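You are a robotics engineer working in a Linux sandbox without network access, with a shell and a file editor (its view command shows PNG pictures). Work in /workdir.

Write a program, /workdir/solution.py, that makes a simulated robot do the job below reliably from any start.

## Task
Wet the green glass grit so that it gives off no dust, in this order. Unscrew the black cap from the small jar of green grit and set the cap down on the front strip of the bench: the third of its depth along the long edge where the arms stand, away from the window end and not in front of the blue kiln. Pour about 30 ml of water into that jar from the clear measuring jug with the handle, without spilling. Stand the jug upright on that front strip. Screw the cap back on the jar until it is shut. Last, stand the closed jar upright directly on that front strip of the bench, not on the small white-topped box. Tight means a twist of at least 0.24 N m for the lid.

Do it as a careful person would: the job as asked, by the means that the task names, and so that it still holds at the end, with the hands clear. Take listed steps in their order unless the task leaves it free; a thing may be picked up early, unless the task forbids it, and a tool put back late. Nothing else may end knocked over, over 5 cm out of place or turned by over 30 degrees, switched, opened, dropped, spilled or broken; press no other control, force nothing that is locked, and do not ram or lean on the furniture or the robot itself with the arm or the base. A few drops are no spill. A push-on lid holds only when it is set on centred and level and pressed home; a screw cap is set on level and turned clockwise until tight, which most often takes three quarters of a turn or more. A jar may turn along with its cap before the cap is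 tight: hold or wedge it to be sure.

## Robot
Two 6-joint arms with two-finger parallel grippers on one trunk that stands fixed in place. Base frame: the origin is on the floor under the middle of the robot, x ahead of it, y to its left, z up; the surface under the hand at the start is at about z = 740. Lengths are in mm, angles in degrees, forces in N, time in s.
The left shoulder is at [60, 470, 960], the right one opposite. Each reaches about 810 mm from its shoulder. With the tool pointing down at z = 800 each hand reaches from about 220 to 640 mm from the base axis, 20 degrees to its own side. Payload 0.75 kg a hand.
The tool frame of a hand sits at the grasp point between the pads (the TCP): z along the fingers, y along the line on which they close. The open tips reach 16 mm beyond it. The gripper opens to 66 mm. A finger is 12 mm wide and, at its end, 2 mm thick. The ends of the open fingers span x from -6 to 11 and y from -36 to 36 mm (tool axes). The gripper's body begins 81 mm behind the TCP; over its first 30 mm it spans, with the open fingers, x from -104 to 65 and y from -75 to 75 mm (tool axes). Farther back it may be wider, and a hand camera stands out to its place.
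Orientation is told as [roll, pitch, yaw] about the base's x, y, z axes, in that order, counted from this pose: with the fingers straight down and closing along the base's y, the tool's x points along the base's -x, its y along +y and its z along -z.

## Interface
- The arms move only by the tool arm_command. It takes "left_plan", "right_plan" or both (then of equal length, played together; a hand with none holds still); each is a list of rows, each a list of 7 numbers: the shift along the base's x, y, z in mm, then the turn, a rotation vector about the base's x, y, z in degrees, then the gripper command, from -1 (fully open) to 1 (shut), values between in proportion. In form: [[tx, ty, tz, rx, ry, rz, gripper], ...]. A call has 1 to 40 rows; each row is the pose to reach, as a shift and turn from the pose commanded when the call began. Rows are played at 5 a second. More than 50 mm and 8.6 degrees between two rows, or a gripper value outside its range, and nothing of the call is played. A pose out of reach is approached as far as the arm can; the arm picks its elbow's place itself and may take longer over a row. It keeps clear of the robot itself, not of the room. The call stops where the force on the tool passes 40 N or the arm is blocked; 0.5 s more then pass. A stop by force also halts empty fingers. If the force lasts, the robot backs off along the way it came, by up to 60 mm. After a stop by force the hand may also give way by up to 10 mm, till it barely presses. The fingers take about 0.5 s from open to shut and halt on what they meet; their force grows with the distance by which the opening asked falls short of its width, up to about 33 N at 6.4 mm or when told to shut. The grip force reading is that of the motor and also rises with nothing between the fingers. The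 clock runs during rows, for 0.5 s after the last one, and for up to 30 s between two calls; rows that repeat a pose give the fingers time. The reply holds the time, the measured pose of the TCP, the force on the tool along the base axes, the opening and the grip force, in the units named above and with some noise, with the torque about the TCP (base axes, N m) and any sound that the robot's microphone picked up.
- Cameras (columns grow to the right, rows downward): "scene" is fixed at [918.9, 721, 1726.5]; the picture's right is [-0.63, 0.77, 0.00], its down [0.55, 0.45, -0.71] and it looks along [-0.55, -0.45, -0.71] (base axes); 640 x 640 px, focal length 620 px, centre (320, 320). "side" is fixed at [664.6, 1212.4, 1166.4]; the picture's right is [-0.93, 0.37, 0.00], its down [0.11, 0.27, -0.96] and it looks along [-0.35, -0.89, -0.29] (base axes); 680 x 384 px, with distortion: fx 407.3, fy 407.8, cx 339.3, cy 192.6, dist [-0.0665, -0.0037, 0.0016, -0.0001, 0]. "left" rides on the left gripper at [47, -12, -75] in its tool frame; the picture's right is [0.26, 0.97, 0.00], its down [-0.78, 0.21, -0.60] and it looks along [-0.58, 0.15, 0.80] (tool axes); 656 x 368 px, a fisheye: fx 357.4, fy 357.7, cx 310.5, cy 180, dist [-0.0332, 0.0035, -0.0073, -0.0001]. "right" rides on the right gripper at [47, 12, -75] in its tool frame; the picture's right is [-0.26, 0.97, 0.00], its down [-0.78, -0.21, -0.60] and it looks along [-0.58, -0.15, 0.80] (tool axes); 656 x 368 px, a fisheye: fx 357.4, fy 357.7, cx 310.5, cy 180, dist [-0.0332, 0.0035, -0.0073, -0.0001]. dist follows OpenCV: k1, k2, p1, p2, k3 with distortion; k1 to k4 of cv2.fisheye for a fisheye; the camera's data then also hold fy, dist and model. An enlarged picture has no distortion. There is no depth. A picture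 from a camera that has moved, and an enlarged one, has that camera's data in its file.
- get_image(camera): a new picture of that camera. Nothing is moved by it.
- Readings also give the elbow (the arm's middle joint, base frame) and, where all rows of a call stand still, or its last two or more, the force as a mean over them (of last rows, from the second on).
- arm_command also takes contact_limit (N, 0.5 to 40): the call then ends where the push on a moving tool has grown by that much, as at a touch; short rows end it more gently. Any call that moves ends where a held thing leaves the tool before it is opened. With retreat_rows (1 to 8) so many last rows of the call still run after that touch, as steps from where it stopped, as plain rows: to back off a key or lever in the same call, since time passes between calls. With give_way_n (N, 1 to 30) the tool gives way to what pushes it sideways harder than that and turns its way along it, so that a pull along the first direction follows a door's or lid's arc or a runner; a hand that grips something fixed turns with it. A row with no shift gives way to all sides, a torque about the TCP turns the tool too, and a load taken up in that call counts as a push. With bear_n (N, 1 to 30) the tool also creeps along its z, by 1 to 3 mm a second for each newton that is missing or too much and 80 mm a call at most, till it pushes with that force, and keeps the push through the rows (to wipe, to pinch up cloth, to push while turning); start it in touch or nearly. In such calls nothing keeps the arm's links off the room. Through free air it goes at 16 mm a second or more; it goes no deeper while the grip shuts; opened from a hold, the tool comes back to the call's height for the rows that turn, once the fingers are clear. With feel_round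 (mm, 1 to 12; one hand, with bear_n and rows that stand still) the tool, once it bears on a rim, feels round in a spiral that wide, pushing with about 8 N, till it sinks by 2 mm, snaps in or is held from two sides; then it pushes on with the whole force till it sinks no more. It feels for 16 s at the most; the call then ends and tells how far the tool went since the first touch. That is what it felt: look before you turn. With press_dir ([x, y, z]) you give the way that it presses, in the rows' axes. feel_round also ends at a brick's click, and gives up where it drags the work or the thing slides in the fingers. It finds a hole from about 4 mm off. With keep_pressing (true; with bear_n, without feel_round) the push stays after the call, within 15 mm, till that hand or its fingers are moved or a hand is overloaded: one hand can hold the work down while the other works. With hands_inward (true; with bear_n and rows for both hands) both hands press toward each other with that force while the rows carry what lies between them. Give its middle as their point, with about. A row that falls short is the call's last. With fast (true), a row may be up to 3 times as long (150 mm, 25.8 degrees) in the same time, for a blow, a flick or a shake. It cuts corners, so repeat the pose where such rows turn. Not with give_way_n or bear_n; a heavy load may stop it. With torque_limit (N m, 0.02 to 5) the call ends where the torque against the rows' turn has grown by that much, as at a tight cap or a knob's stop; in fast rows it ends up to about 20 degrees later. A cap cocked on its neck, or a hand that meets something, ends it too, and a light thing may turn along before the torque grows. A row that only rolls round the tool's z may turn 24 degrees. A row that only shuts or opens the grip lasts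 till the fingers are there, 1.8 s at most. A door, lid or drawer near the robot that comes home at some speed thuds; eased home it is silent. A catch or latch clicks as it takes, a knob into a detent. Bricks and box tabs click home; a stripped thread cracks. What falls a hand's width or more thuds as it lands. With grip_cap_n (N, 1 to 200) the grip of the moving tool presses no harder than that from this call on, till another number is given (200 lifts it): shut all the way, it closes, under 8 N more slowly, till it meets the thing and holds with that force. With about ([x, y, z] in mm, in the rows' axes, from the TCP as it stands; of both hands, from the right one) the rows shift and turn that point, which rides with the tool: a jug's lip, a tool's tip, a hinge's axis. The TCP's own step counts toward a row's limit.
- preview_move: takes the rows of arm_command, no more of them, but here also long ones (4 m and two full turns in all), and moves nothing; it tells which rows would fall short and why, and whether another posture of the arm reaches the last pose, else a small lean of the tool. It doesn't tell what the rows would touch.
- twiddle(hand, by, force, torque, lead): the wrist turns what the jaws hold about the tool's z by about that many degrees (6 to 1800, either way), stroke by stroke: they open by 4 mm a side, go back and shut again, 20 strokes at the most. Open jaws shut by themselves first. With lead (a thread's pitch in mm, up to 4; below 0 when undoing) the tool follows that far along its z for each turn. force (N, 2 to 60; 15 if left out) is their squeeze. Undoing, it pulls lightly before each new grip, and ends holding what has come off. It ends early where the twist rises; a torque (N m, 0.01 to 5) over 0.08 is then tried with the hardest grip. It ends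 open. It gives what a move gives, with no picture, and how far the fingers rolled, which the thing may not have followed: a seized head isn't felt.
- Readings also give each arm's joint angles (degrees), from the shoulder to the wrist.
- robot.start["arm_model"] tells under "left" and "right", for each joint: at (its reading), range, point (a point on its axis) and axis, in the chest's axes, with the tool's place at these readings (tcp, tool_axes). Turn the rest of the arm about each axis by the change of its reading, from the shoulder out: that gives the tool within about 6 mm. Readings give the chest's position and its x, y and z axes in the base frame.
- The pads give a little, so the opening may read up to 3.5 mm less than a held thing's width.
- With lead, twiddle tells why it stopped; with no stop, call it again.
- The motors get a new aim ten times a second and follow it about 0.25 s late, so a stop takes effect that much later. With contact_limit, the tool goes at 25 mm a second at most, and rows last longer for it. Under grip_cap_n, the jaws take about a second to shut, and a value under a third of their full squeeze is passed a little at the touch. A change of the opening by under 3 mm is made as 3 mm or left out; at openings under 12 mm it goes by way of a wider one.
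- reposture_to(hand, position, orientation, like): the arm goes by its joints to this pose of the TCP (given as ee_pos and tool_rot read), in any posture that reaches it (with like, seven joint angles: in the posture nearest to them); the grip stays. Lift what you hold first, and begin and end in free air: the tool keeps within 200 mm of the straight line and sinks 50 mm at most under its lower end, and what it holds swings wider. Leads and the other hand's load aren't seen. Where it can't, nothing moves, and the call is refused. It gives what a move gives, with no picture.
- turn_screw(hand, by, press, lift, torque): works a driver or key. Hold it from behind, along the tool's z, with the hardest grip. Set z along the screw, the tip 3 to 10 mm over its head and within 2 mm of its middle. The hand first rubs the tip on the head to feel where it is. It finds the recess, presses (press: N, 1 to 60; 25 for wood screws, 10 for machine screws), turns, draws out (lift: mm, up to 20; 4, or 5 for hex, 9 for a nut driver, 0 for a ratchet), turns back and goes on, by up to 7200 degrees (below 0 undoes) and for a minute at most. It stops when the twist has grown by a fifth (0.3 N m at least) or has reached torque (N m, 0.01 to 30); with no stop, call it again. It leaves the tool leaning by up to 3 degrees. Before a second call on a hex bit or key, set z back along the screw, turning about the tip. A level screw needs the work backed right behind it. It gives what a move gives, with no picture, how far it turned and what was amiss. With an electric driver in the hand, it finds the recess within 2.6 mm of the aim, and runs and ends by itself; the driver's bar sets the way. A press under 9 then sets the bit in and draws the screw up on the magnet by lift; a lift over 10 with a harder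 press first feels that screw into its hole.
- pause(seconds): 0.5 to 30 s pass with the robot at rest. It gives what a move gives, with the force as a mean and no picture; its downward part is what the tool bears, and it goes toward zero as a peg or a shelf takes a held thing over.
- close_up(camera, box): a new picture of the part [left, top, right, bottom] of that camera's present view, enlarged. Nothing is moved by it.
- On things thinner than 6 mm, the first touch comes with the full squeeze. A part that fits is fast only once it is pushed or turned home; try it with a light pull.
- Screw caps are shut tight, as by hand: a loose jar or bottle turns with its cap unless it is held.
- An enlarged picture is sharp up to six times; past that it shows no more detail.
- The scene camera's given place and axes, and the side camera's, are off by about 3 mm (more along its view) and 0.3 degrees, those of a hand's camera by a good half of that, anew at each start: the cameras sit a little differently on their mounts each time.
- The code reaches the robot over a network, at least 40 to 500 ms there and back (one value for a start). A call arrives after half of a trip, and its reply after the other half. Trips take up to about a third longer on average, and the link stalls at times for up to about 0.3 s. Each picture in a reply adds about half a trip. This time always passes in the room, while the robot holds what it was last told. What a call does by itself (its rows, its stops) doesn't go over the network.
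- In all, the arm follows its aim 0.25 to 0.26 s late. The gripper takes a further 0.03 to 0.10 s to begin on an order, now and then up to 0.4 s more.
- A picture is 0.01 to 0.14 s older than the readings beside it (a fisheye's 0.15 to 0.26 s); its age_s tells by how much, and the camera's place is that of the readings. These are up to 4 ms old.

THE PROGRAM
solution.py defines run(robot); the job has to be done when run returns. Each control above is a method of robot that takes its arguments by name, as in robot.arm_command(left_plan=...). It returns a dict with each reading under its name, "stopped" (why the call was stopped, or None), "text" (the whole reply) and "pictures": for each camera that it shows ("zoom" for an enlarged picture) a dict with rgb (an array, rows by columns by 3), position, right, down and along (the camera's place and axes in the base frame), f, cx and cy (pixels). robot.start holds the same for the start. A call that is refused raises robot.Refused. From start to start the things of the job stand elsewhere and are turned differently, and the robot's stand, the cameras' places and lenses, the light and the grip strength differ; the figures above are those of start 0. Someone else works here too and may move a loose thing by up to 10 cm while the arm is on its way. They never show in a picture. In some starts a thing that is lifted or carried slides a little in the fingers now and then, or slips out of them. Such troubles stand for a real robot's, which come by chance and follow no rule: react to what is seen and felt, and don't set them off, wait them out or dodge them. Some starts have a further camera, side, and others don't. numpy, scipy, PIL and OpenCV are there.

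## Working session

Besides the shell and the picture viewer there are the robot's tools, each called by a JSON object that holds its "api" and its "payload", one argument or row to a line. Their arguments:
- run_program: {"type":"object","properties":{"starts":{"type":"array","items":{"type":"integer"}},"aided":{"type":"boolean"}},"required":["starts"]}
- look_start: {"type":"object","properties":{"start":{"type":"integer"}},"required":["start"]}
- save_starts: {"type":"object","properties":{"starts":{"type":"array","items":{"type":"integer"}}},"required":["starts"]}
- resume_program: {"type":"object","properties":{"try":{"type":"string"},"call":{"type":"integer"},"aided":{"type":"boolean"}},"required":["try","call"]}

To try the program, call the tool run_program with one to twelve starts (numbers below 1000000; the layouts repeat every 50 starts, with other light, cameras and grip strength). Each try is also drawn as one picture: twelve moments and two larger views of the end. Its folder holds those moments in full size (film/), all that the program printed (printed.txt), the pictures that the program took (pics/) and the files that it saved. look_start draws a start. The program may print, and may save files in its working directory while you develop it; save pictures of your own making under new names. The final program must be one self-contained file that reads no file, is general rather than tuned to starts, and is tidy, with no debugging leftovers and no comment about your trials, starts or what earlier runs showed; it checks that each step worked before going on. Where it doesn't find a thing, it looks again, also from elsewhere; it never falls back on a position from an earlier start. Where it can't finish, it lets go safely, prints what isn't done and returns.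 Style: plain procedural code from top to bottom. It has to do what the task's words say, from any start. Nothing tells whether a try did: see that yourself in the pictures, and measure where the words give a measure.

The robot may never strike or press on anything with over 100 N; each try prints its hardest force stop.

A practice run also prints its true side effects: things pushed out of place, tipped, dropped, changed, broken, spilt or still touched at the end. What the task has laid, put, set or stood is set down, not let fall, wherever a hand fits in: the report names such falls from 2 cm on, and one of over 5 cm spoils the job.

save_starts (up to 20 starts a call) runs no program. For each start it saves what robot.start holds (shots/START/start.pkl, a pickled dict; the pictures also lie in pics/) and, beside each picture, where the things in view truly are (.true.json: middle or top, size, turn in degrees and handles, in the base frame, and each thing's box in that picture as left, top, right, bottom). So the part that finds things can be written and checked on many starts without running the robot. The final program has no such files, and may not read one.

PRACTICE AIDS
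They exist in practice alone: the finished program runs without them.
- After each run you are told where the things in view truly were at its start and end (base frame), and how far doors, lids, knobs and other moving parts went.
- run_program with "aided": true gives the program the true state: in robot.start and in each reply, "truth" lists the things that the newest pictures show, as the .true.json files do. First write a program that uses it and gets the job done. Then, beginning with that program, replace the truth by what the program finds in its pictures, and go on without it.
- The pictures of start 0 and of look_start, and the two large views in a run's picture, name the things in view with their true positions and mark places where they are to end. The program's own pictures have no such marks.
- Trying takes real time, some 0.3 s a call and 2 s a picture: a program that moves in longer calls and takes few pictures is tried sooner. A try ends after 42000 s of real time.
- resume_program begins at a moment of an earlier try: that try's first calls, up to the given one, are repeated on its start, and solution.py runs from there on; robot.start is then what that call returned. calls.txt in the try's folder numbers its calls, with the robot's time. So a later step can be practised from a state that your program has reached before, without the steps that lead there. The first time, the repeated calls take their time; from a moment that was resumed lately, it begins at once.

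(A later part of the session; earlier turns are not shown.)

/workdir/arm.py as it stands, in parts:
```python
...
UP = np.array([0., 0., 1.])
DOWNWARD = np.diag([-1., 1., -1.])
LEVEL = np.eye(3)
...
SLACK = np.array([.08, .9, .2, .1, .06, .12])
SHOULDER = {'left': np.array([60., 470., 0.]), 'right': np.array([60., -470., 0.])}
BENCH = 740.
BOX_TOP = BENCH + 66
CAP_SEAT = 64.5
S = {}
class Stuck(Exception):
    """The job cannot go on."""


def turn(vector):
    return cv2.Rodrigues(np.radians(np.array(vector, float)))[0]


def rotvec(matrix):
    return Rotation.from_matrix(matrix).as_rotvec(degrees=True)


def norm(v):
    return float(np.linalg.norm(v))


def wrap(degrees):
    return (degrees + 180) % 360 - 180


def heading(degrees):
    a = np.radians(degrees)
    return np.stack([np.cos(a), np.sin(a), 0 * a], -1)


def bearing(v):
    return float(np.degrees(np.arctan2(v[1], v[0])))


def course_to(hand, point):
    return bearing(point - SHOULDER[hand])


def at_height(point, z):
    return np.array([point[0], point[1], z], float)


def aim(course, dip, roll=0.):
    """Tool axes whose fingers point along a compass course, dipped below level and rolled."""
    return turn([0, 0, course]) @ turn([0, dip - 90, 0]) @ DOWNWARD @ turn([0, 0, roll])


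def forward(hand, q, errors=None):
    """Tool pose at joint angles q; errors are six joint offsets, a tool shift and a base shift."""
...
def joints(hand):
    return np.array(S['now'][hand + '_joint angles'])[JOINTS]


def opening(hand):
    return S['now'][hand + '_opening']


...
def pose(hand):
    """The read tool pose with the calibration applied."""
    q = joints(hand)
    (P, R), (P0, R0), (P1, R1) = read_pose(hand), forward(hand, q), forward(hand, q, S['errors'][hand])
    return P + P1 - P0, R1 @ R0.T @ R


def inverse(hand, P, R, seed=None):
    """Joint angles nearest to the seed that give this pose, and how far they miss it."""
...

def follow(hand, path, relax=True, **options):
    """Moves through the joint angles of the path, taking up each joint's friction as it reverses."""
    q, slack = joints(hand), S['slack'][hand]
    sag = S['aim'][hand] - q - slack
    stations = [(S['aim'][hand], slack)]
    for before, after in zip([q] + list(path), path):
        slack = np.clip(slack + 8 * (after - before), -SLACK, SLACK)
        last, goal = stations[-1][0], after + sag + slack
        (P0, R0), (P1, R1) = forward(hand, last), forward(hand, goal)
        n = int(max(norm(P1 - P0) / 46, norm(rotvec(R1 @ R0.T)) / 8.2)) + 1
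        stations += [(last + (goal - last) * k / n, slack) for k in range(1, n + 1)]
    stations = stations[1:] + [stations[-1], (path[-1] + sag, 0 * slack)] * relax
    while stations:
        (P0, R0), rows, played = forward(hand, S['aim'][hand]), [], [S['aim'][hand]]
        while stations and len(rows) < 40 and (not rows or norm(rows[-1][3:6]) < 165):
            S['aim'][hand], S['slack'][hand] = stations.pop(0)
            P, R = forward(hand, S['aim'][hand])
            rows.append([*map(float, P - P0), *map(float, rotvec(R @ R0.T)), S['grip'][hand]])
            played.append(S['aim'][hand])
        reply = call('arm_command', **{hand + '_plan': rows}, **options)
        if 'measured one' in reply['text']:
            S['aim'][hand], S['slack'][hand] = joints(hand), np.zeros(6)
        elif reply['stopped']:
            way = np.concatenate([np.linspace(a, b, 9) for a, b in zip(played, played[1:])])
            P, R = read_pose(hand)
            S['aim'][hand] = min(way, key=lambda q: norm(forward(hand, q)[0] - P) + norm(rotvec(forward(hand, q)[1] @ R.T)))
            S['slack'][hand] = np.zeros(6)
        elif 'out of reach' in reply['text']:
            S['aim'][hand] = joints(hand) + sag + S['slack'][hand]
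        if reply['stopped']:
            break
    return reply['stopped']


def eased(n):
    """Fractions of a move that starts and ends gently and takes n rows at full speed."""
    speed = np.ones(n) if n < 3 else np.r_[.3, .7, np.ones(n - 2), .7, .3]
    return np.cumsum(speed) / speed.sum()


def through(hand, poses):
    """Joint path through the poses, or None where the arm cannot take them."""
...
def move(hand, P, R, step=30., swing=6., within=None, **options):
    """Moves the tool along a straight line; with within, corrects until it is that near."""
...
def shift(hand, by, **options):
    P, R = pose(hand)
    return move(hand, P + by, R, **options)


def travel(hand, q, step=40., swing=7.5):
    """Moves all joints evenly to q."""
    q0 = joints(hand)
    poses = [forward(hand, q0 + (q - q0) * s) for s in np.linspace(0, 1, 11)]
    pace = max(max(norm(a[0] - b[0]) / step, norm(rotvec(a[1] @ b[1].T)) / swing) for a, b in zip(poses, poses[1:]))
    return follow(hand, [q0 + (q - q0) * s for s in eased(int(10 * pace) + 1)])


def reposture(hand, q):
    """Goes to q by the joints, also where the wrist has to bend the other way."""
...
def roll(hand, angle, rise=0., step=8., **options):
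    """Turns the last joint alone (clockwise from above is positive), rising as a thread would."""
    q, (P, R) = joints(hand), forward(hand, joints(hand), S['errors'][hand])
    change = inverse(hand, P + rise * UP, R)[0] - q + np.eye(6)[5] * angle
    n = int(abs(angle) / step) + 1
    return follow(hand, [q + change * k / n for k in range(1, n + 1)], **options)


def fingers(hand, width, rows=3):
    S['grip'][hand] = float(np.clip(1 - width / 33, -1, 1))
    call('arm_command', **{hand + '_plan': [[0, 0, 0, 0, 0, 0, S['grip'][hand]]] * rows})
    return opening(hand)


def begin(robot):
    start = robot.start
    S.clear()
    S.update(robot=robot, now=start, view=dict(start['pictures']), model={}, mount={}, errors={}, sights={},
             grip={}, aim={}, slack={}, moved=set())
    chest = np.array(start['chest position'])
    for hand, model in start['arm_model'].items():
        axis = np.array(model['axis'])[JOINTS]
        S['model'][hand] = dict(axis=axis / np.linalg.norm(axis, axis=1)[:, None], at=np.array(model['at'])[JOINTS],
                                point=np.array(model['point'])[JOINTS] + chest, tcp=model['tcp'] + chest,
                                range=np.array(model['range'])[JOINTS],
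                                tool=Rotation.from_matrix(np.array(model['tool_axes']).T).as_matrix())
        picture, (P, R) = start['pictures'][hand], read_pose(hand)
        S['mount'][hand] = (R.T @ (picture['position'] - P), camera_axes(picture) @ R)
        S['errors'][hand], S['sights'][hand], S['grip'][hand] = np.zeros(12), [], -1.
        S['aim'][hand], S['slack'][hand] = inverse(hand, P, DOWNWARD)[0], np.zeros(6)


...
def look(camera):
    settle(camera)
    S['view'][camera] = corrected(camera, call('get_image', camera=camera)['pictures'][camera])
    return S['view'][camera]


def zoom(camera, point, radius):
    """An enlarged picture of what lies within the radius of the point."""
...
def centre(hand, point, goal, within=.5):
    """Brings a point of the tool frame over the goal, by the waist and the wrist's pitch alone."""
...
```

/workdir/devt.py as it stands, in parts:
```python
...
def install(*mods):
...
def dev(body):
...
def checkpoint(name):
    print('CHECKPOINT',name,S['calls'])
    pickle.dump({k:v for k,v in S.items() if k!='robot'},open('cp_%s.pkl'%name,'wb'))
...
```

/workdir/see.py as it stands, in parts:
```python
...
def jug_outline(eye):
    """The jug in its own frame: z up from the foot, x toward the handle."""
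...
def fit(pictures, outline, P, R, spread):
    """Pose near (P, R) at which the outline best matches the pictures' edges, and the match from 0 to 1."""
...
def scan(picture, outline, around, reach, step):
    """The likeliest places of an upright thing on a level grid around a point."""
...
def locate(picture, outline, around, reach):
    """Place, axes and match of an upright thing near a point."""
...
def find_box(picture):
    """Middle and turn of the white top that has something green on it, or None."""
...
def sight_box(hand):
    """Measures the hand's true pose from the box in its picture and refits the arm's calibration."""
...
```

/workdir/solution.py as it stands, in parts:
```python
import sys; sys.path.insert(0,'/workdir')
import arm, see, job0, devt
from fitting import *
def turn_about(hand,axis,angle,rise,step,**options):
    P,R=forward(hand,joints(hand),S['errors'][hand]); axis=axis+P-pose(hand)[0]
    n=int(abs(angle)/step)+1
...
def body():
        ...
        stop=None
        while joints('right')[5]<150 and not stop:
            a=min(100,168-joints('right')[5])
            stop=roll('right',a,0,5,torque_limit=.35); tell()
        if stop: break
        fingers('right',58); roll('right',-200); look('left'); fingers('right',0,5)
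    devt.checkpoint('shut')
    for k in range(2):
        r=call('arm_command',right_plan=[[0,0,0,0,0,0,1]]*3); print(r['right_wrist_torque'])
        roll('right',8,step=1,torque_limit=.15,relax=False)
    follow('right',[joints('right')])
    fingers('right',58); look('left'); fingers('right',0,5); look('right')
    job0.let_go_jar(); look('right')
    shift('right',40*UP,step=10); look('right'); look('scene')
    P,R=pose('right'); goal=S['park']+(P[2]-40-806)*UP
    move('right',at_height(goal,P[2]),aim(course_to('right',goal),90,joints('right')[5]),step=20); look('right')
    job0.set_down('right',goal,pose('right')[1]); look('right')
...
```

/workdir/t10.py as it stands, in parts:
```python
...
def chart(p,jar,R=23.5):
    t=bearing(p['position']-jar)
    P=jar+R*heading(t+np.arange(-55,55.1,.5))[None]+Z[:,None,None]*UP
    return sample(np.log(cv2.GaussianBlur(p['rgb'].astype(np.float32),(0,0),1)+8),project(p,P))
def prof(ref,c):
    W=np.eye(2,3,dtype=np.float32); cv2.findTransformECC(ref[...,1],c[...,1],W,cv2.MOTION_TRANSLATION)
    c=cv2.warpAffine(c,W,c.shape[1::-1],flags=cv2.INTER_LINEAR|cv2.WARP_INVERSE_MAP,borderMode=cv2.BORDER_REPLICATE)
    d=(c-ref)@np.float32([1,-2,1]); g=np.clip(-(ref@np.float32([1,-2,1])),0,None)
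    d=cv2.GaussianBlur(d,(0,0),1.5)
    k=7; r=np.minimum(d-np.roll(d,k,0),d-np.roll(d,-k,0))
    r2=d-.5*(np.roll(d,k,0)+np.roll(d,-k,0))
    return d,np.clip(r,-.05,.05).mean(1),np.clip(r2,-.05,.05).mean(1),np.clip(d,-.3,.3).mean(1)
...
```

```bash
cd /workdir && cat > job.py <<'E'
from see import *
from devt import checkpoint  # dev

LIP = np.array([-71., 0., 144.3])
MOUTH = 73.
TOP_GRIP = 19.5
LOOKS = {'jar': (38, 70, .45), 'cap': (7, 50, .5), 'jug': (75, 150, .4)}


def outline_of(name):
    return {'jar': shut_jar_outline if S['shut'] else open_jar_outline, 'cap': cap_outline, 'jug': jug_outline}[name]


def examine(camera, name, around, reach=15, leeway=0.):
    """Place and axes of a thing from a close look round a point, or None."""
    middle, radius, least = LOOKS[name]
    P, R, match = locate(zoom(camera, around + middle * UP, radius), outline_of(name), around, reach)
    print('   examine', camera, name, P, P - around, round(bearing(R[:, 0])), round(match, 2))  # dev
    return (P, R) if match > least - leeway else None


def search(camera, name, around):
    """Looks closely at whatever resembles the thing on the bench or the box round a point."""
    wide = look(camera) if camera in SHOULDER else zoom(camera, around + 60 * UP, 260)
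    outline = jug_body_outline if name == 'jug' else outline_of(name)
    levels = [BENCH] if name == 'jug' else sorted([BENCH, BOX_TOP], key=lambda z: abs(z - around[2]))
    for z in levels:
        for P in scan(wide, outline, at_height(around, z), 170, 3.)[:3]:
            found = examine(camera, name, P)
            if found:
                return found


def overhead(hand, point, spin=0.):
    """Fingers down at the point, leaning outward where the arm would not reach otherwise."""
    return aim(course_to(hand, point), 90 - max(norm((point - SHOULDER[hand])[:2]) - 555, 0) / 3, spin)


def hover(hand, point, z, back=0., spin=0.):
    place = at_height(point, z) - back * heading(course_to(hand, point))
    reposture(hand, inverse(hand, place, overhead(hand, place, spin), np.array([joints(hand)[0], 10, 90, 0, 70, spin]))[0])


def find(hand, name, expected=True):
    """Looks down at a thing, from other viewpoints too, until it is found; returns its axes."""
    for back, aside in ((140, 0), (190, 90), (190, -90), (70, 0)):
        around = S[name]
        hover(hand, around + aside * heading(course_to(hand, around) + 90), BENCH + 325, back)
        found = expected and examine(hand, name, around, 25) or search(hand, name, around)
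        if found:
            S[name] = at_height(found[0], min(BENCH, BOX_TOP, key=lambda z: abs(z - found[0][2])))
            return found[1]
        expected = search('scene', name, around)
        if expected:
            S[name] = expected[0]
    raise Stuck('the %s is nowhere to be seen' % name)


def grip(hand, what, least, most):
    width = fingers(hand, 0, 5)
    if not least < width < most:
        raise Missed('the %s hand did not get hold of the %s' % (hand, what))
    S['holds'][hand] = what, width


def withdraw(hand):
    """Opens the fingers as far as they were before, backs off along them and rises."""
    S['holds'][hand] = None, 0.
    if opening(hand) < S['gape'][hand] - 3:
        fingers(hand, S['gape'][hand])
    P, R = pose(hand)
    if P[2] < 950:
        back = P - 65 * R[:, 2] + 8 * UP
        poses = [(P + (back - P) * s, R) for s in eased(3)]
        poses += [(back + max(990 - back[2], 0) * s * UP, R) for s in eased(4)]
        follow(hand, through(hand, poses) or through(hand, poses[:5]) or [joints(hand)])


def gape(hand, width):
    S['gape'][hand] = width
    if abs(opening(hand) - width) > 3:
        fingers(hand, width, 1)


def set_down(hand, P, R):
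    """Lowers what the hand holds until it stands, which is expected with the tool at P."""
    move(hand, P + 24 * UP, R, relax=False)
    for _ in range(3):
        if not move(hand, P - 10 * UP, R, step=4, contact_limit=8) or pose(hand)[0][2] < P[2] + 9:
            break
    withdraw(hand)


def calibrate(hand, back, z):
    box = at_height(S['box'], BOX_TOP)
    for further, aside in ((0, 0), (-30, 50), (30, -50), (-60, 0)):
        hover(hand, box + aside * heading(course_to(hand, box) + 90), z, back + further)
        if sight_box(hand):
            return
        if S['sights'][hand]:
            moved = find_box(S['view'][hand])
            S['box'] = S['box'] if moved is None else moved
    raise Stuck('the %s hand cannot make out the box' % hand)


def survey():
    for camera in ('scene', 'scene', 'right', 'left'):
        S['box'] = find_box(look(camera))
        if S['box'] is not None:
            break
    else:
        raise Missed('the box with the jar is nowhere to be seen')
    box = at_height(S['box'], BOX_TOP)
    x = box[0] + 55
    S.update(jar=box, jug=at_height(box + [0, 285, 0], BENCH), park=at_height(box + [10, -165, 0], BENCH),
             stand=np.array([x, max(box[1] + 265, 470 - np.sqrt(max(490 ** 2 - (x - 60) ** 2, 0))), BENCH]))
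    calibrate('right', 120, 1056)
    calibrate('left', 240, 1080)


def turn_jug(wanted):
    """Takes the jug by its rim and stands it on its place with the handle the wanted way."""
    foot, handle, options = S['jug'], S['handle'], []
    short = wrap(wanted - handle)
    for side in (50, 90, 130, -50, -90, -130):
        for swing in (short, short - 360 * np.sign(short), 0):
            for flip in (90, -90):
                A, B = (P + 58 * heading(a + side) + 128 * UP for P, a in ((foot, handle), (S['stand'], handle + swing)))
                spin = wrap(course_to('left', A) - handle - side - flip)
                end = spin - swing + course_to('left', B) - course_to('left', A)
                far = max(norm((P - SHOULDER['left'])[:2]) for P in (A, B))
                cost = 9 * max(abs(spin), abs(end), 160) + 3 * max(far, 520) + .3 * abs(swing) + .1 * abs(spin)
                options.append((cost + 300 * (abs(wrap(short - swing)) > 8), A, B, spin, swing))
    _, A, B, spin, swing = min(options, key=lambda option: option[0])
    print('   rim', A, B, spin, swing)  # dev
    gape('left', 44)
    hover('left', A, A[2] + 90, spin=spin)
    R = overhead('left', A, spin)
    move('left', A + 45 * UP, R, within=4, relax=False)
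    if move('left', A, R, step=5, contact_limit=15) and pose('left')[0][2] > A[2] + 8:
        raise Missed('a finger met the jug')
    grip('left', 'rim', 1.5, 9)
    shift('left', 32 * UP, step=12)
    upright, above = aim(course_to('left', A), 90, spin), S['stand'] + 28 * UP
    move('left', above + A - foot, upright, step=25)
    turns = [turn(swing * s * UP) for s in eased(int(abs(swing) / 7.5) + 1)]
    follow('left', through('left', [(above + T @ (A - foot), T @ upright) for T in turns]))
    S['jug'] = S['stand']
    set_down('left', B, turns[-1] @ upright)


def ready_jug():
    """Sees to it that the jug stands clear of the jar, with its handle where the left hand can take it."""
    wanted = course_to('left', S['stand']) + 102
    for _ in range(4):
        S['handle'] = bearing(find('left', 'jug', 'handle' in S)[:, 0])
        if norm(S['jug'] - S['stand']) < 25 and abs(wrap(S['handle'] - wanted)) < 10:
            return
        turn_jug(wanted)
    raise Stuck('the jug does not come to stand where its handle can be taken')


def take_top(name, spin):
    """Grips the loose cap, or the jar by its top, from above with the right hand."""
    part = 'cap' if name == 'cap' or S['shut'] else 'jar'
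    below = CAP_SEAT * UP * (name == 'jar')
    gape('right', 66)
    hover('right', S[name], (S[name] + below)[2] + 105, spin=spin)
    for _ in range(4):
        top, R = S[name] + below, overhead('right', S[name], spin)
        move('right', top + 52 * UP, R, relax=False)
        found = examine('right', part, top if part == 'cap' else S[name])
        if not found:
            withdraw('right')
            find('right', name)
            raise Missed('the %s was not where it had been seen' % name)
        top = found[0] + below * (part == 'jar')
        S[name] = at_height(top, S[name][2])
        if norm((top - pose('right')[0])[:2]) < 6:
            break
    move('right', top + TOP_GRIP * UP, R, step=10, within=2)
    grip('right', name, *((39, 46) if part == 'cap' else (33, 46)))


def carry_jar(goal):
    """Stands the jar, whose top the right hand holds, at the goal."""
    P, height = pose('right')[0], pose('right')[0][2] - S['jar'][2]
    R = overhead('right', goal, joints('right')[5])
    shift('right', (BOX_TOP + height + 36 - P[2]) * UP, step=12)
    move('right', at_height(goal, BOX_TOP + height + 30), R, step=25)
    S['jar'] = goal
    set_down('right', goal + height * UP, R)


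def centre_jar():
    """Puts the jar back on the middle of the box, where the left hand has room to hold it."""
    calibrate('right', 120, 1056)
    find('right', 'jar')
    if norm(S['jar'] - at_height(S['box'], BOX_TOP)) > 12:
        take_top('jar', 0)
        carry_jar(at_height(S['box'], BOX_TOP))


def jar_pose(back, up):
    R = aim(course_to('left', S['jar']) + 11, 22, 180)
    return S['jar'] + (38 + up) * UP - (3 + back) * R[:, 2], R


def hold_jar():
    """Grips the jar from the side with the left hand."""
    gape('left', 66)
    reposture('left', inverse('left', *jar_pose(90, 120), np.array([66, 25, 90, 70, -22, 115.]))[0])
    sight_box('left')
    for back, up in ((90, 120), (60, 12)):
        if up < 100:
            move('left', *jar_pose(back, up), relax=False)
        found = examine('left', 'jar', S['jar'])
        if not found or norm(found[0] - at_height(S['box'], BOX_TOP)) > 16:
            withdraw('left')
            calibrate('left', 240, 1080)
            centre_jar()
            raise Missed('the jar was not in the middle of the box')
        S['jar'] = at_height(found[0], BOX_TOP)
    move('left', *jar_pose(38, 0), within=3, relax=False)
    move('left', *jar_pose(0, 0), step=12, within=3)
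    grip('left', 'jar', 46, 54)


def cap_gap(guess, spread):
    """Where the cap's lower rim is, measured from the jar's foot, as the hand that holds the jar sees it."""
    picture = look('left')
    S['jar'], _, collar = fit([picture], near_collar_outline, S['jar'], LEVEL, [1.5, 1.5, 1, 0, 0, 0])
    rim, _, skirt = fit([picture], skirt_outline, S['jar'] + guess, LEVEL, [spread] * 3 + [0] * 3)
    print('   gap', rim - S['jar'], 'guess', guess, S['jar'], round(collar, 2), round(skirt, 2))  # dev
    return rim - S['jar']


def unscrew():
    hold_jar()
    take_top('jar', 160)
    start = pose('right')[0]
    roll('right', -16, step=2, relax=False)
    roll('right', -304, rise=3.5)
    shift('right', 14 * UP, step=4)
    if cap_gap(pose('right')[0] - start + CAP_SEAT * UP, 2.5)[2] < 71.5:
        raise Missed('the cap did not come off')
    S['shut'], S['cap'] = False, S['jar']
    S['holds']['right'] = 'cap', opening('right')


def park_cap():
    spin = joints('right')[5]
    shift('right', (940 - pose('right')[0][2]) * UP)
    R = overhead('right', S['park'], spin)
    move('right', at_height(S['park'], 930), R)
    S['cap'] = S['park']
    set_down('right', S['park'] + TOP_GRIP * UP, R)


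def open_jar():
    if S['shut']:
        unscrew()
    else:
        find('right', 'cap')
        take_top('cap', 0)
    park_cap()
    withdraw('left')
    found = examine('right', 'cap', S['park'])
    if not found:
        raise Missed('the cap does not lie where it was set down')
    S['cap'] = at_height(found[0], BENCH)


def watch(dip, up, back):
    """Points the right hand's camera at the jar from the side."""
    R = aim(115, dip)
    return inverse('right', S['jar'] + up * UP - back * heading(115), R, np.array([10, 25, 100, 45, 70, -125.]))[0]


def handle_pose(back, up):
    R = aim(S['handle'] - 90, 6)
    return S['jug'] + 95 * heading(S['handle']) + (98 + up) * UP + (4 - back) * R[:, 2], R


def take_jug():
    """Grips the jug's handle with the left hand, while the right one checks that the jug is still there."""
    gape('left', 36)
    reposture('left', inverse('left', *handle_pose(60, 140), np.array([30, 5, 150, 5, -65, 0.]))[0])
    move('left', *handle_pose(45, 0), within=4)
    found = examine('right', 'jug', S['jug'], leeway=.12) or examine('scene', 'jug', S['jug'], leeway=.12)
    if not found or norm((found[0] - S['jug'])[:2]) > 16 or abs(wrap(bearing(found[1][:, 0]) - S['handle'])) > 9:
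        raise Missed('the jug was not where it had been seen')
    move('left', *handle_pose(0, 0), step=12, within=4)
    grip('left', 'handle', 3, 12)
    P, R = pose('left')
    S['hang'] = R.T @ (S['jug'] - P), R.T @ turn(S['handle'] * UP) @ turn([0, -2.5, 0])
    S['taken'] = P, R
    shift('left', 28 * UP, step=8, relax=False)


def jug_pose():
    (P, R), (p, r) = pose('left'), S['hang']
    return P + R @ p, R @ r


def pour_pose(tilt, height):
    """The left hand's pose that tips the jug by this much with its lip so high over the jar's mouth."""
    behind = course_to('left', S['jar']) + 107
    J, (p, r) = turn(behind * UP) @ turn([0, -tilt, 0]), S['hang']
    return S['jar'] + (MOUTH + height) * UP + 8 * heading(behind) - J @ LIP - J @ r.T @ p, J @ r.T


def sight_jug():
    """Measures the jar's place and how the jug hangs in the fingers, both in one picture."""
    foot, J = jug_pose()
    pivot = np.array([-20., 0, 120])
    picture = zoom('right', (foot + J @ pivot + S['jar'] + 30 * UP) / 2, 135)

    def outline(eye):
        return jug_outline(eye + pivot) - np.r_[pivot, 0, 0, 0]
    P, J, match = max((fit([picture], outline, foot + J @ (pivot - slid * UP), J, [4, 4, 4, 2, 2, 2]) for slid in (0, 0, 10, 20)[1:]),
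                      key=lambda f: f[2])
    jar, _, seen = locate(picture, open_jar_outline, S['jar'], 12)
    print('   jug', P - J @ pivot + J @ LIP - foot - jug_pose()[1] @ LIP, rotvec(J @ jug_pose()[1].T), round(match, 2), 'jar', jar - S['jar'], round(seen, 2))  # dev
    if seen < .4:
        raise Missed('the jar is no longer where it was')
    if match < .22:
        raise Missed('the jug cannot be made out over the jar')
    hand, R = pose('left')
    S['jar'], S['hang'] = jar, (R.T @ (P - J @ pivot - hand), R.T @ J)


def tip(tilt, height=5., rows=1):
    """Tips the jug about its lip while the shoulder, which has the most friction, stays as it is."""
    (goal, G), q0, (p, r) = pour_pose(tilt, height), joints('left'), S['hang']
    lip, free = p + r @ LIP, np.eye(6)[[0, 2, 3, 4, 5]]
    offset = pose('left')[0] - forward('left', q0, S['errors']['left'])[0]

    def miss(x):
        P, R = forward('left', q0 + x @ free, S['errors']['left'])
        return np.r_[P + offset + R @ lip - goal - G @ lip, 300 * (R @ r)[2] - 300 * (G @ r)[2], .3 * x]
    change = least_squares(miss, np.zeros(5)).x @ free
    follow('left', [q0 + change * k / rows for k in range(1, rows + 1)], relax=False)


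def bring_jug():
    shift('left', 130 * UP, relax=False)
    travel('left', inverse('left', *pour_pose(0, 170), np.array([48, 35, 85, 5, -25, 0.]))[0], step=30)
    follow('left', through('left', [pour_pose(50 * s, 170 - 130 * s) for s in eased(12)]))
    travel('right', watch(27, 55, 170))
    checkpoint('near')  # dev
    sight_jug()
    move('left', *pour_pose(54, 18), step=8, swing=2, relax=False)
    sight_jug()
    move('left', *pour_pose(56, 5), step=4, swing=2)
    sight_jug()


def pour():
    import t10  # dev
    ref = t10.chart(zoom('right', S['jar'] + 45 * UP, 60), S['jar'])
    tilt, wet = 56, 0
    while tilt < 80 and wet < 8:
        tilt += .5 if wet else 1.2
        tip(tilt)
        for k in range(2 if wet else 1):
            b = t10.prof(ref, t10.chart(zoom('right', S['jar'] + 45 * UP, 60), S['jar']))[2] * (t10.Z > 3) * (t10.Z < 14)
            print('   tilt', tilt, round(np.degrees(np.arccos(jug_pose()[1][2, 2])), 2), 'lip', jug_pose()[0] + jug_pose()[1] @ LIP - S['jar'], t10.Z[b.argmax()], round(b.max(), 3), S['now']['t'])
        wet += wet > 0 or b.max() > .028
    tip(tilt - 7, 8, 2)
    zoom('right', S['jar'] + 45 * UP, 60)
    S['poured'] = True


def return_jug():
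    foot, J = jug_pose()
    tilt = np.degrees(np.arccos(min(J[2, 2], 1)))
    if tilt > 15:
        height = (foot + J @ LIP - S['jar'])[2] - MOUTH
        follow('left', through('left', [pour_pose(tilt * (1 - s), height + (170 - height) * min(1, 1.15 * s)) for s in eased(14)]))
    P, R = S['taken']
    R = turn(2.5 * R[:, 2]) @ R
    if pose('left')[0][2] > P[2] + 80:
        travel('left', inverse('left', P + 130 * UP, R, np.array([30, 5, 140, 5, -55, 0.]))[0], step=30)
    set_down('left', P, R)


def wet_grit():
    reposture('right', watch(50, 105, 150))
    sight_box('right')
    ready_jug()
    found = examine('right', 'jar', S['jar'])
    if not found or norm(found[0] - at_height(S['box'], BOX_TOP)) > 16:
        centre_jar()
        raise Missed('the jar was not in the middle of the box')
    S['jar'] = at_height(found[0], BOX_TOP)
    zoom('right', S['jug'] + 25 * UP, 75), zoom('scene', S['jug'] + 25 * UP, 75), zoom('left', S['jug'] + 25 * UP, 75)  # dev
    take_jug()
    checkpoint('jug')  # dev
    bring_jug()
    checkpoint('brought')  # dev
    pour()
    checkpoint('poured')  # dev


def stand_jug():
    if S['holds']['left'][0]:
        return_jug()
    travel('right', watch(50, 105, 150))
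    find('left', 'jug')
    zoom('right', S['jug'] + 25 * UP, 75), zoom('scene', S['jug'] + 25 * UP, 75), zoom('left', S['jug'] + 25 * UP, 75)  # dev
    if norm(S['jug'] - S['stand']) > 40:
        ready_jug()


def seat_cap():
    """Lowers the held cap over the jar's neck, centring it by what the hand at the jar sees."""
    picture, (P, R) = look('right'), pose('right')
    rim, axes, match = fit([picture], cap_outline, P - TOP_GRIP * UP, LEVEL, [2, 2, 2, 2, 2, 0])
    print('   cap', R.T @ (rim - P), rotvec(axes), round(match, 2))  # dev
    if match < .4 or norm(rotvec(axes)[:2]) > 6:
        raise Missed('the cap sits askew in the fingers')
    rim = R.T @ (rim - P)
    S['jar'] = foot = fit([look('left')], collar_outline, S['jar'], LEVEL, [2, 2, 1, 0, 0, 0])[0]
    hover('right', foot, foot[2] + 160, spin=-140)
    R = overhead('right', foot, -140)

    def measure(spread):
        """The jar's foot by the right arm's readings, and the cap's place from there."""
        P, R = pose('right')
        gap = cap_gap(P + R @ rim - foot, spread)
        return P + R @ rim - gap, gap
    for height, spread in ((88, 2.5), (78, 1)):
        move('right', foot + height * UP - R @ rim, R, step=12 if height > 80 else 4, relax=height < 80)
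        foot, gap = measure(spread)
    checkpoint('over')  # dev
    for _ in range(8):
        centre('right', rim, foot + [-.2, .1, 0], .45)
        q, reach = joints('right'), norm((foot - SHOULDER['right'])[:2])
        drop = np.eye(6)[1] * np.degrees((gap[2] - 67) / reach)
        follow('right', [q + drop * s for s in np.linspace(.2, 1, 5)])
        foot, gap = measure(1)
        if gap[2] < 71:
            return
    raise Missed('the cap does not go over the neck')


def screw_down():
    """Turns the seated cap until the twist rises, then tries it with a slow, firm turn."""
    S['holds']['right'] = 'jar', opening('right')
    for _ in range(6):
        room = 168 - joints('right')[5]
        if room < 30:
            S['holds']['right'] = None, 0.
            fingers('right', 58)
            roll('right', -200)
            grip('right', 'jar', 39, 46)
        elif roll('right', room, rise=-room / 90, step=5, torque_limit=.25) and 168 - joints('right')[5] > 25:
            start = joints('right')[5]
            firm = .38 - min(S['now']['right_wrist_torque'][2], 0)
            if roll('right', 36, step=1.5, torque_limit=firm, relax=False) and joints('right')[5] - start < 20:
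                break
    else:
        raise Missed('the cap does not get tight')
    checkpoint('tight')  # dev
    gap = cap_gap(CAP_SEAT * UP, 1.5)
    S['shut'] = True


def shut_jar():
    hold_jar()
    take_top('cap', -140)
    shift('right', (BOX_TOP + 150 - pose('right')[0][2]) * UP)
    checkpoint('picked')  # dev
    seat_cap()
    screw_down()
    withdraw('left')


def stand_jar():
    if not S['holds']['right'][0]:
        find('right', 'jar')
        take_top('jar', 0)
    carry_jar(S['park'])
    find('right', 'jar')
    if norm(S['jar'] - S['park']) > 40:
        raise Missed('the jar does not stand where it was set down')


def let_go():
    """Sets down whatever the hands carry and takes them clear."""
    if S['holds']['right'][0] == 'cap':
        park_cap()
    withdraw('right')
    if S['holds']['left'][0] == 'handle':
        return_jug()
    withdraw('left')


STEPS = [(survey, 'finding the jar'),
         (ready_jug, 'making room beside the jar'),
         (open_jar, 'unscrewing the cap and setting it down'),
         (wet_grit, 'pouring the water'),
         (stand_jug, 'standing the jug on the front strip'),
         (shut_jar, 'screwing the cap back on'),
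         (stand_jar, 'standing the jar on the front strip')]


def work(steps):
    for done, (step, _) in enumerate(steps):
        for attempt in range(5):
            try:
                step()
                checkpoint(step.__name__)  # dev
                break
            except (Stuck, S['robot'].Refused) as trouble:
                print('TROUBLE', step.__name__, trouble)  # dev
                let_go()
                if attempt == 4 or not isinstance(trouble, Missed):
                    print('Stopped: %s. Not done: %s.' % (trouble, '; '.join(words for _, words in steps[done:])))
                    return
    print('Done.')
E
python3 - <<'E'
s=open('/workdir/arm.py').read()
s=s.replace('''    """The job cannot go on."""
''','''    """The job cannot go on."""


class Missed(Stuck):
    """A step did not work and is worth another try."""
''')
s=s.replace('''             grip={}, aim={}, slack={}, moved=set())''','''             grip={}, aim={}, slack={}, gape={}, holds={}, moved=set(), shut=True)''')
s=s.replace('''        S['aim'][hand], S['slack'][hand] = inverse(hand, P, DOWNWARD)[0], np.zeros(6)''','''        S['aim'][hand], S['slack'][hand] = inverse(hand, P, DOWNWARD)[0], np.zeros(6)
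        S['gape'][hand], S['holds'][hand] = 66, (None, 0.)''')
s=s.replace('''        if reply['stopped']:
            break
    return reply['stopped']
''','''        check_hold(hand)
        if reply['stopped']:
            break
    return reply['stopped']
''')
s=s.replace('''def follow(hand''','''def check_hold(hand):
    what, width = S['holds'][hand]
    if what and opening(hand) < width / 3:
        S['holds'][hand] = None, 0.
        raise Missed('the %s slipped out of the %s hand' % (what, hand))


def follow(hand''')
s=s.replace('''-SLACK, SLACK)
    return reply['stopped']''','''-SLACK, SLACK)
    check_hold(hand)
    return reply['stopped']''')
open('/workdir/arm.py','w').write(s)
open('/workdir/solution.py','w').write('''import sys; sys.path.insert(0,'/workdir')
import arm, see, job, devt
def run(robot):
    arm.begin(robot); devt.install(see,job); devt.dev(lambda: job.work(job.STEPS))
''')
E
python3 -c "import job"; python3 -m pyflakes job.py 2>/dev/null | grep -v "may be undefined" | head
```

```text
(no output)
```

```bash
cd /workdir && python3 - <<'E'
s=open('job.py').read()
def rep(a,b):
    global s
    assert s.count(a)==1,(s.count(a),a)
    s=s.replace(a,b)
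rep('''def hover(hand, point, z, back=0., spin=0.):
    place = at_height(point, z) - back * heading(course_to(hand, point))
    reposture(hand, inverse(hand, place, overhead(hand, place, spin), np.array([joints(hand)[0], 10, 90, 0, 70, spin]))[0])
''','''def rise(hand):
    """Lifts the hand over everything that stands on the front strip."""
    P, R = pose(hand)
    for z in {'left': (1000, 960), 'right': (940, 910)}[hand]:
        if P[2] < z - 25 and inverse(hand, at_height(P, z), R)[1] < 2:
            return move(hand, at_height(P, z), R, step=40, relax=False)


def go(hand, P, R, like):
    rise(hand)
    reposture(hand, inverse(hand, P, R, np.array(like, float))[0])


def hover(hand, point, z, back=0., spin=0.):
    place = at_height(point, z) - back * heading(course_to(hand, point))
    go(hand, place, overhead(hand, place, spin), [joints(hand)[0], 10, 90, 0, 70, spin])
''')
rep('''backs off along them and rises."""''','''and backs off along them."""''')
rep('''before, and backs''','''before, and backs''')
rep('''    if P[2] < 950:
        back = P - 65 * R[:, 2] + 8 * UP
        poses = [(P + (back - P) * s, R) for s in eased(3)]
        poses += [(back + max(990 - back[2], 0) * s * UP, R) for s in eased(4)]
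        follow(hand, through(hand, poses) or through(hand, poses[:5]) or [joints(hand)])
''','''    if P[2] < 930:
        move(hand, P - 65 * R[:, 2] + 10 * UP, R, step=22)
''')
rep('''    reposture('left', inverse('left', *jar_pose(90, 120), np.array([66, 25, 90, 70, -22, 115.]))[0])''','''    go('left', *jar_pose(90, 120), [66, 25, 90, 70, -22, 115])''')
rep('''    reposture('left', inverse('left', *handle_pose(60, 140), np.array([30, 5, 150, 5, -65, 0.]))[0])''','''    go('left', *handle_pose(60, 140), [30, 5, 150, 5, -65, 0])''')
rep('''def watch(dip, up, back):
    """Points the right hand's camera at the jar from the side."""
    R = aim(115, dip)
    return inverse('right', S['jar'] + up * UP - back * heading(115), R, np.array([10, 25, 100, 45, 70, -125.]))[0]
''','''def watch(dip, up, back):
    """Points the right hand's camera at the jar from the side."""
    like = np.array([10, 25, 100, 45, 70, -125.])
    reposture('right', inverse('right', S['jar'] + up * UP - back * heading(115), aim(115, dip), like)[0])
''')
rep("    travel('right', watch(27, 55, 170))","    watch(27, 55, 170)")
rep("    reposture('right', watch(50, 105, 150))","    rise('right')\n    watch(50, 105, 150)")
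rep("    travel('right', watch(50, 105, 150))","    watch(50, 105, 150)")
rep("for slid in (0, 0, 10, 20)[1:])","for slid in (0, 10, 20))")
rep('''    S['holds']['right'] = 'jar', opening('right')
    for _ in range(6):''','''    S['shut'], S['holds']['right'] = True, ('jar', opening('right'))
    for _ in range(7):''')
rep('''            start = joints('right')[5]
''','')
rep("""if roll('right', 36, step=1.5, torque_limit=firm, relax=False) and joints('right')[5] - start < 20:""","""if roll('right', 30, step=1.5, torque_limit=firm, relax=False):""")
rep('''    gap = cap_gap(CAP_SEAT * UP, 1.5)
    S['shut'] = True
''','''    if cap_gap((CAP_SEAT + 1) * UP, 1.5)[2] > CAP_SEAT + 2:
        raise Missed('the cap jams before it is down')
''')
rep('''def shut_jar():
''','''def shut_jar():
    if S['shut']:
        open_jar()
''')
rep('''        raise Missed('the jar does not stand where it was set down')
''','''        raise Missed('the jar does not stand where it was set down')
    rise('left')
''')
open('job.py','w').write(s)
E
python3 -c "import job"
```

```text
(no output)
```

{"api": "run_program", "payload": {
  "starts": [1],
  "aided": true
}}

```text
start 1: the program ran to its end; ended at 307 s after 185 calls; force stops 0; side effects: spilled 47 ml or g; something was spilt; picture: runs/025_start1/film.png
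truly, at the start (base frame, mm): green frit jar middle [430.0, -150.0, 842.0], turned -90.0 degrees; lid middle [430.0, -150.0, 876.0], turned -90.0 degrees; bench front strip top [450.0, 150.0, 740.0], turned -90.0 degrees; measuring jug middle [413.0, 212.0, 812.0], turned -5.0 degrees; dark lens box middle [430.0, -150.0, 773.0], turned -90.0 degrees
truly, at the end (base frame, mm): green frit jar middle [436.0, -315.0, 776.0], turned -111.0 degrees; lid middle [436.0, -315.0, 812.0], turned 79.0 degrees; bench front strip top [450.0, 150.0, 740.0], turned -90.0 degrees; measuring jug middle [475.0, 263.0, 812.0], turned 70.0 degrees; dark lens box middle [430.0, -150.0, 773.0], turned -90.0 degrees; ultraviolet lamp slider middle [605.0, -29.0, 769.0], slid to -0.0 (shut 0.0, open 8.0); ultraviolet hand lamp middle [605.0, -27.0, 754.0], turned -90.0 degrees; lid middle [685.0, -145.0, 810.0], turned -90.0 degrees; lid middle [700.0, -80.0, 810.0], turned -90.0 degrees; coral frit jar middle [685.0, -145.0, 776.0], turned -90.0 degrees; quench jar middle [675.0, -230.0, 790.0], turned -90.0 degrees; cobalt frit jar middle [700.0, -80.0, 776.0], turned -90.0 degrees; cobalt rod end middle [626.0, -335.0, 747.0], turned -100.0 degrees; scrap glass tin middle [650.0, -335.0, 770.0], turned -90.0 degrees; sea green rod end middle [642.0, -335.0, 747.0], turned -92.0 degrees; coral rod end middle [658.0, -335.0, 747.0], turned -84.0 degrees
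truly, parts that move: ultraviolet lamp slider slides from 0 (shut) to 8 (open) mm: -0 at the start, -0 to -0 on the way, -0 at the end; lighter button slides from 0 (shut) to 6 (open) mm: -0 at the start, -0 to -0 on the way, -0 at the end; tweezer arm turns from 0 (shut) to 5 (open) degrees: -0 at the start, -0 to -0 on the way, -0 at the end
```

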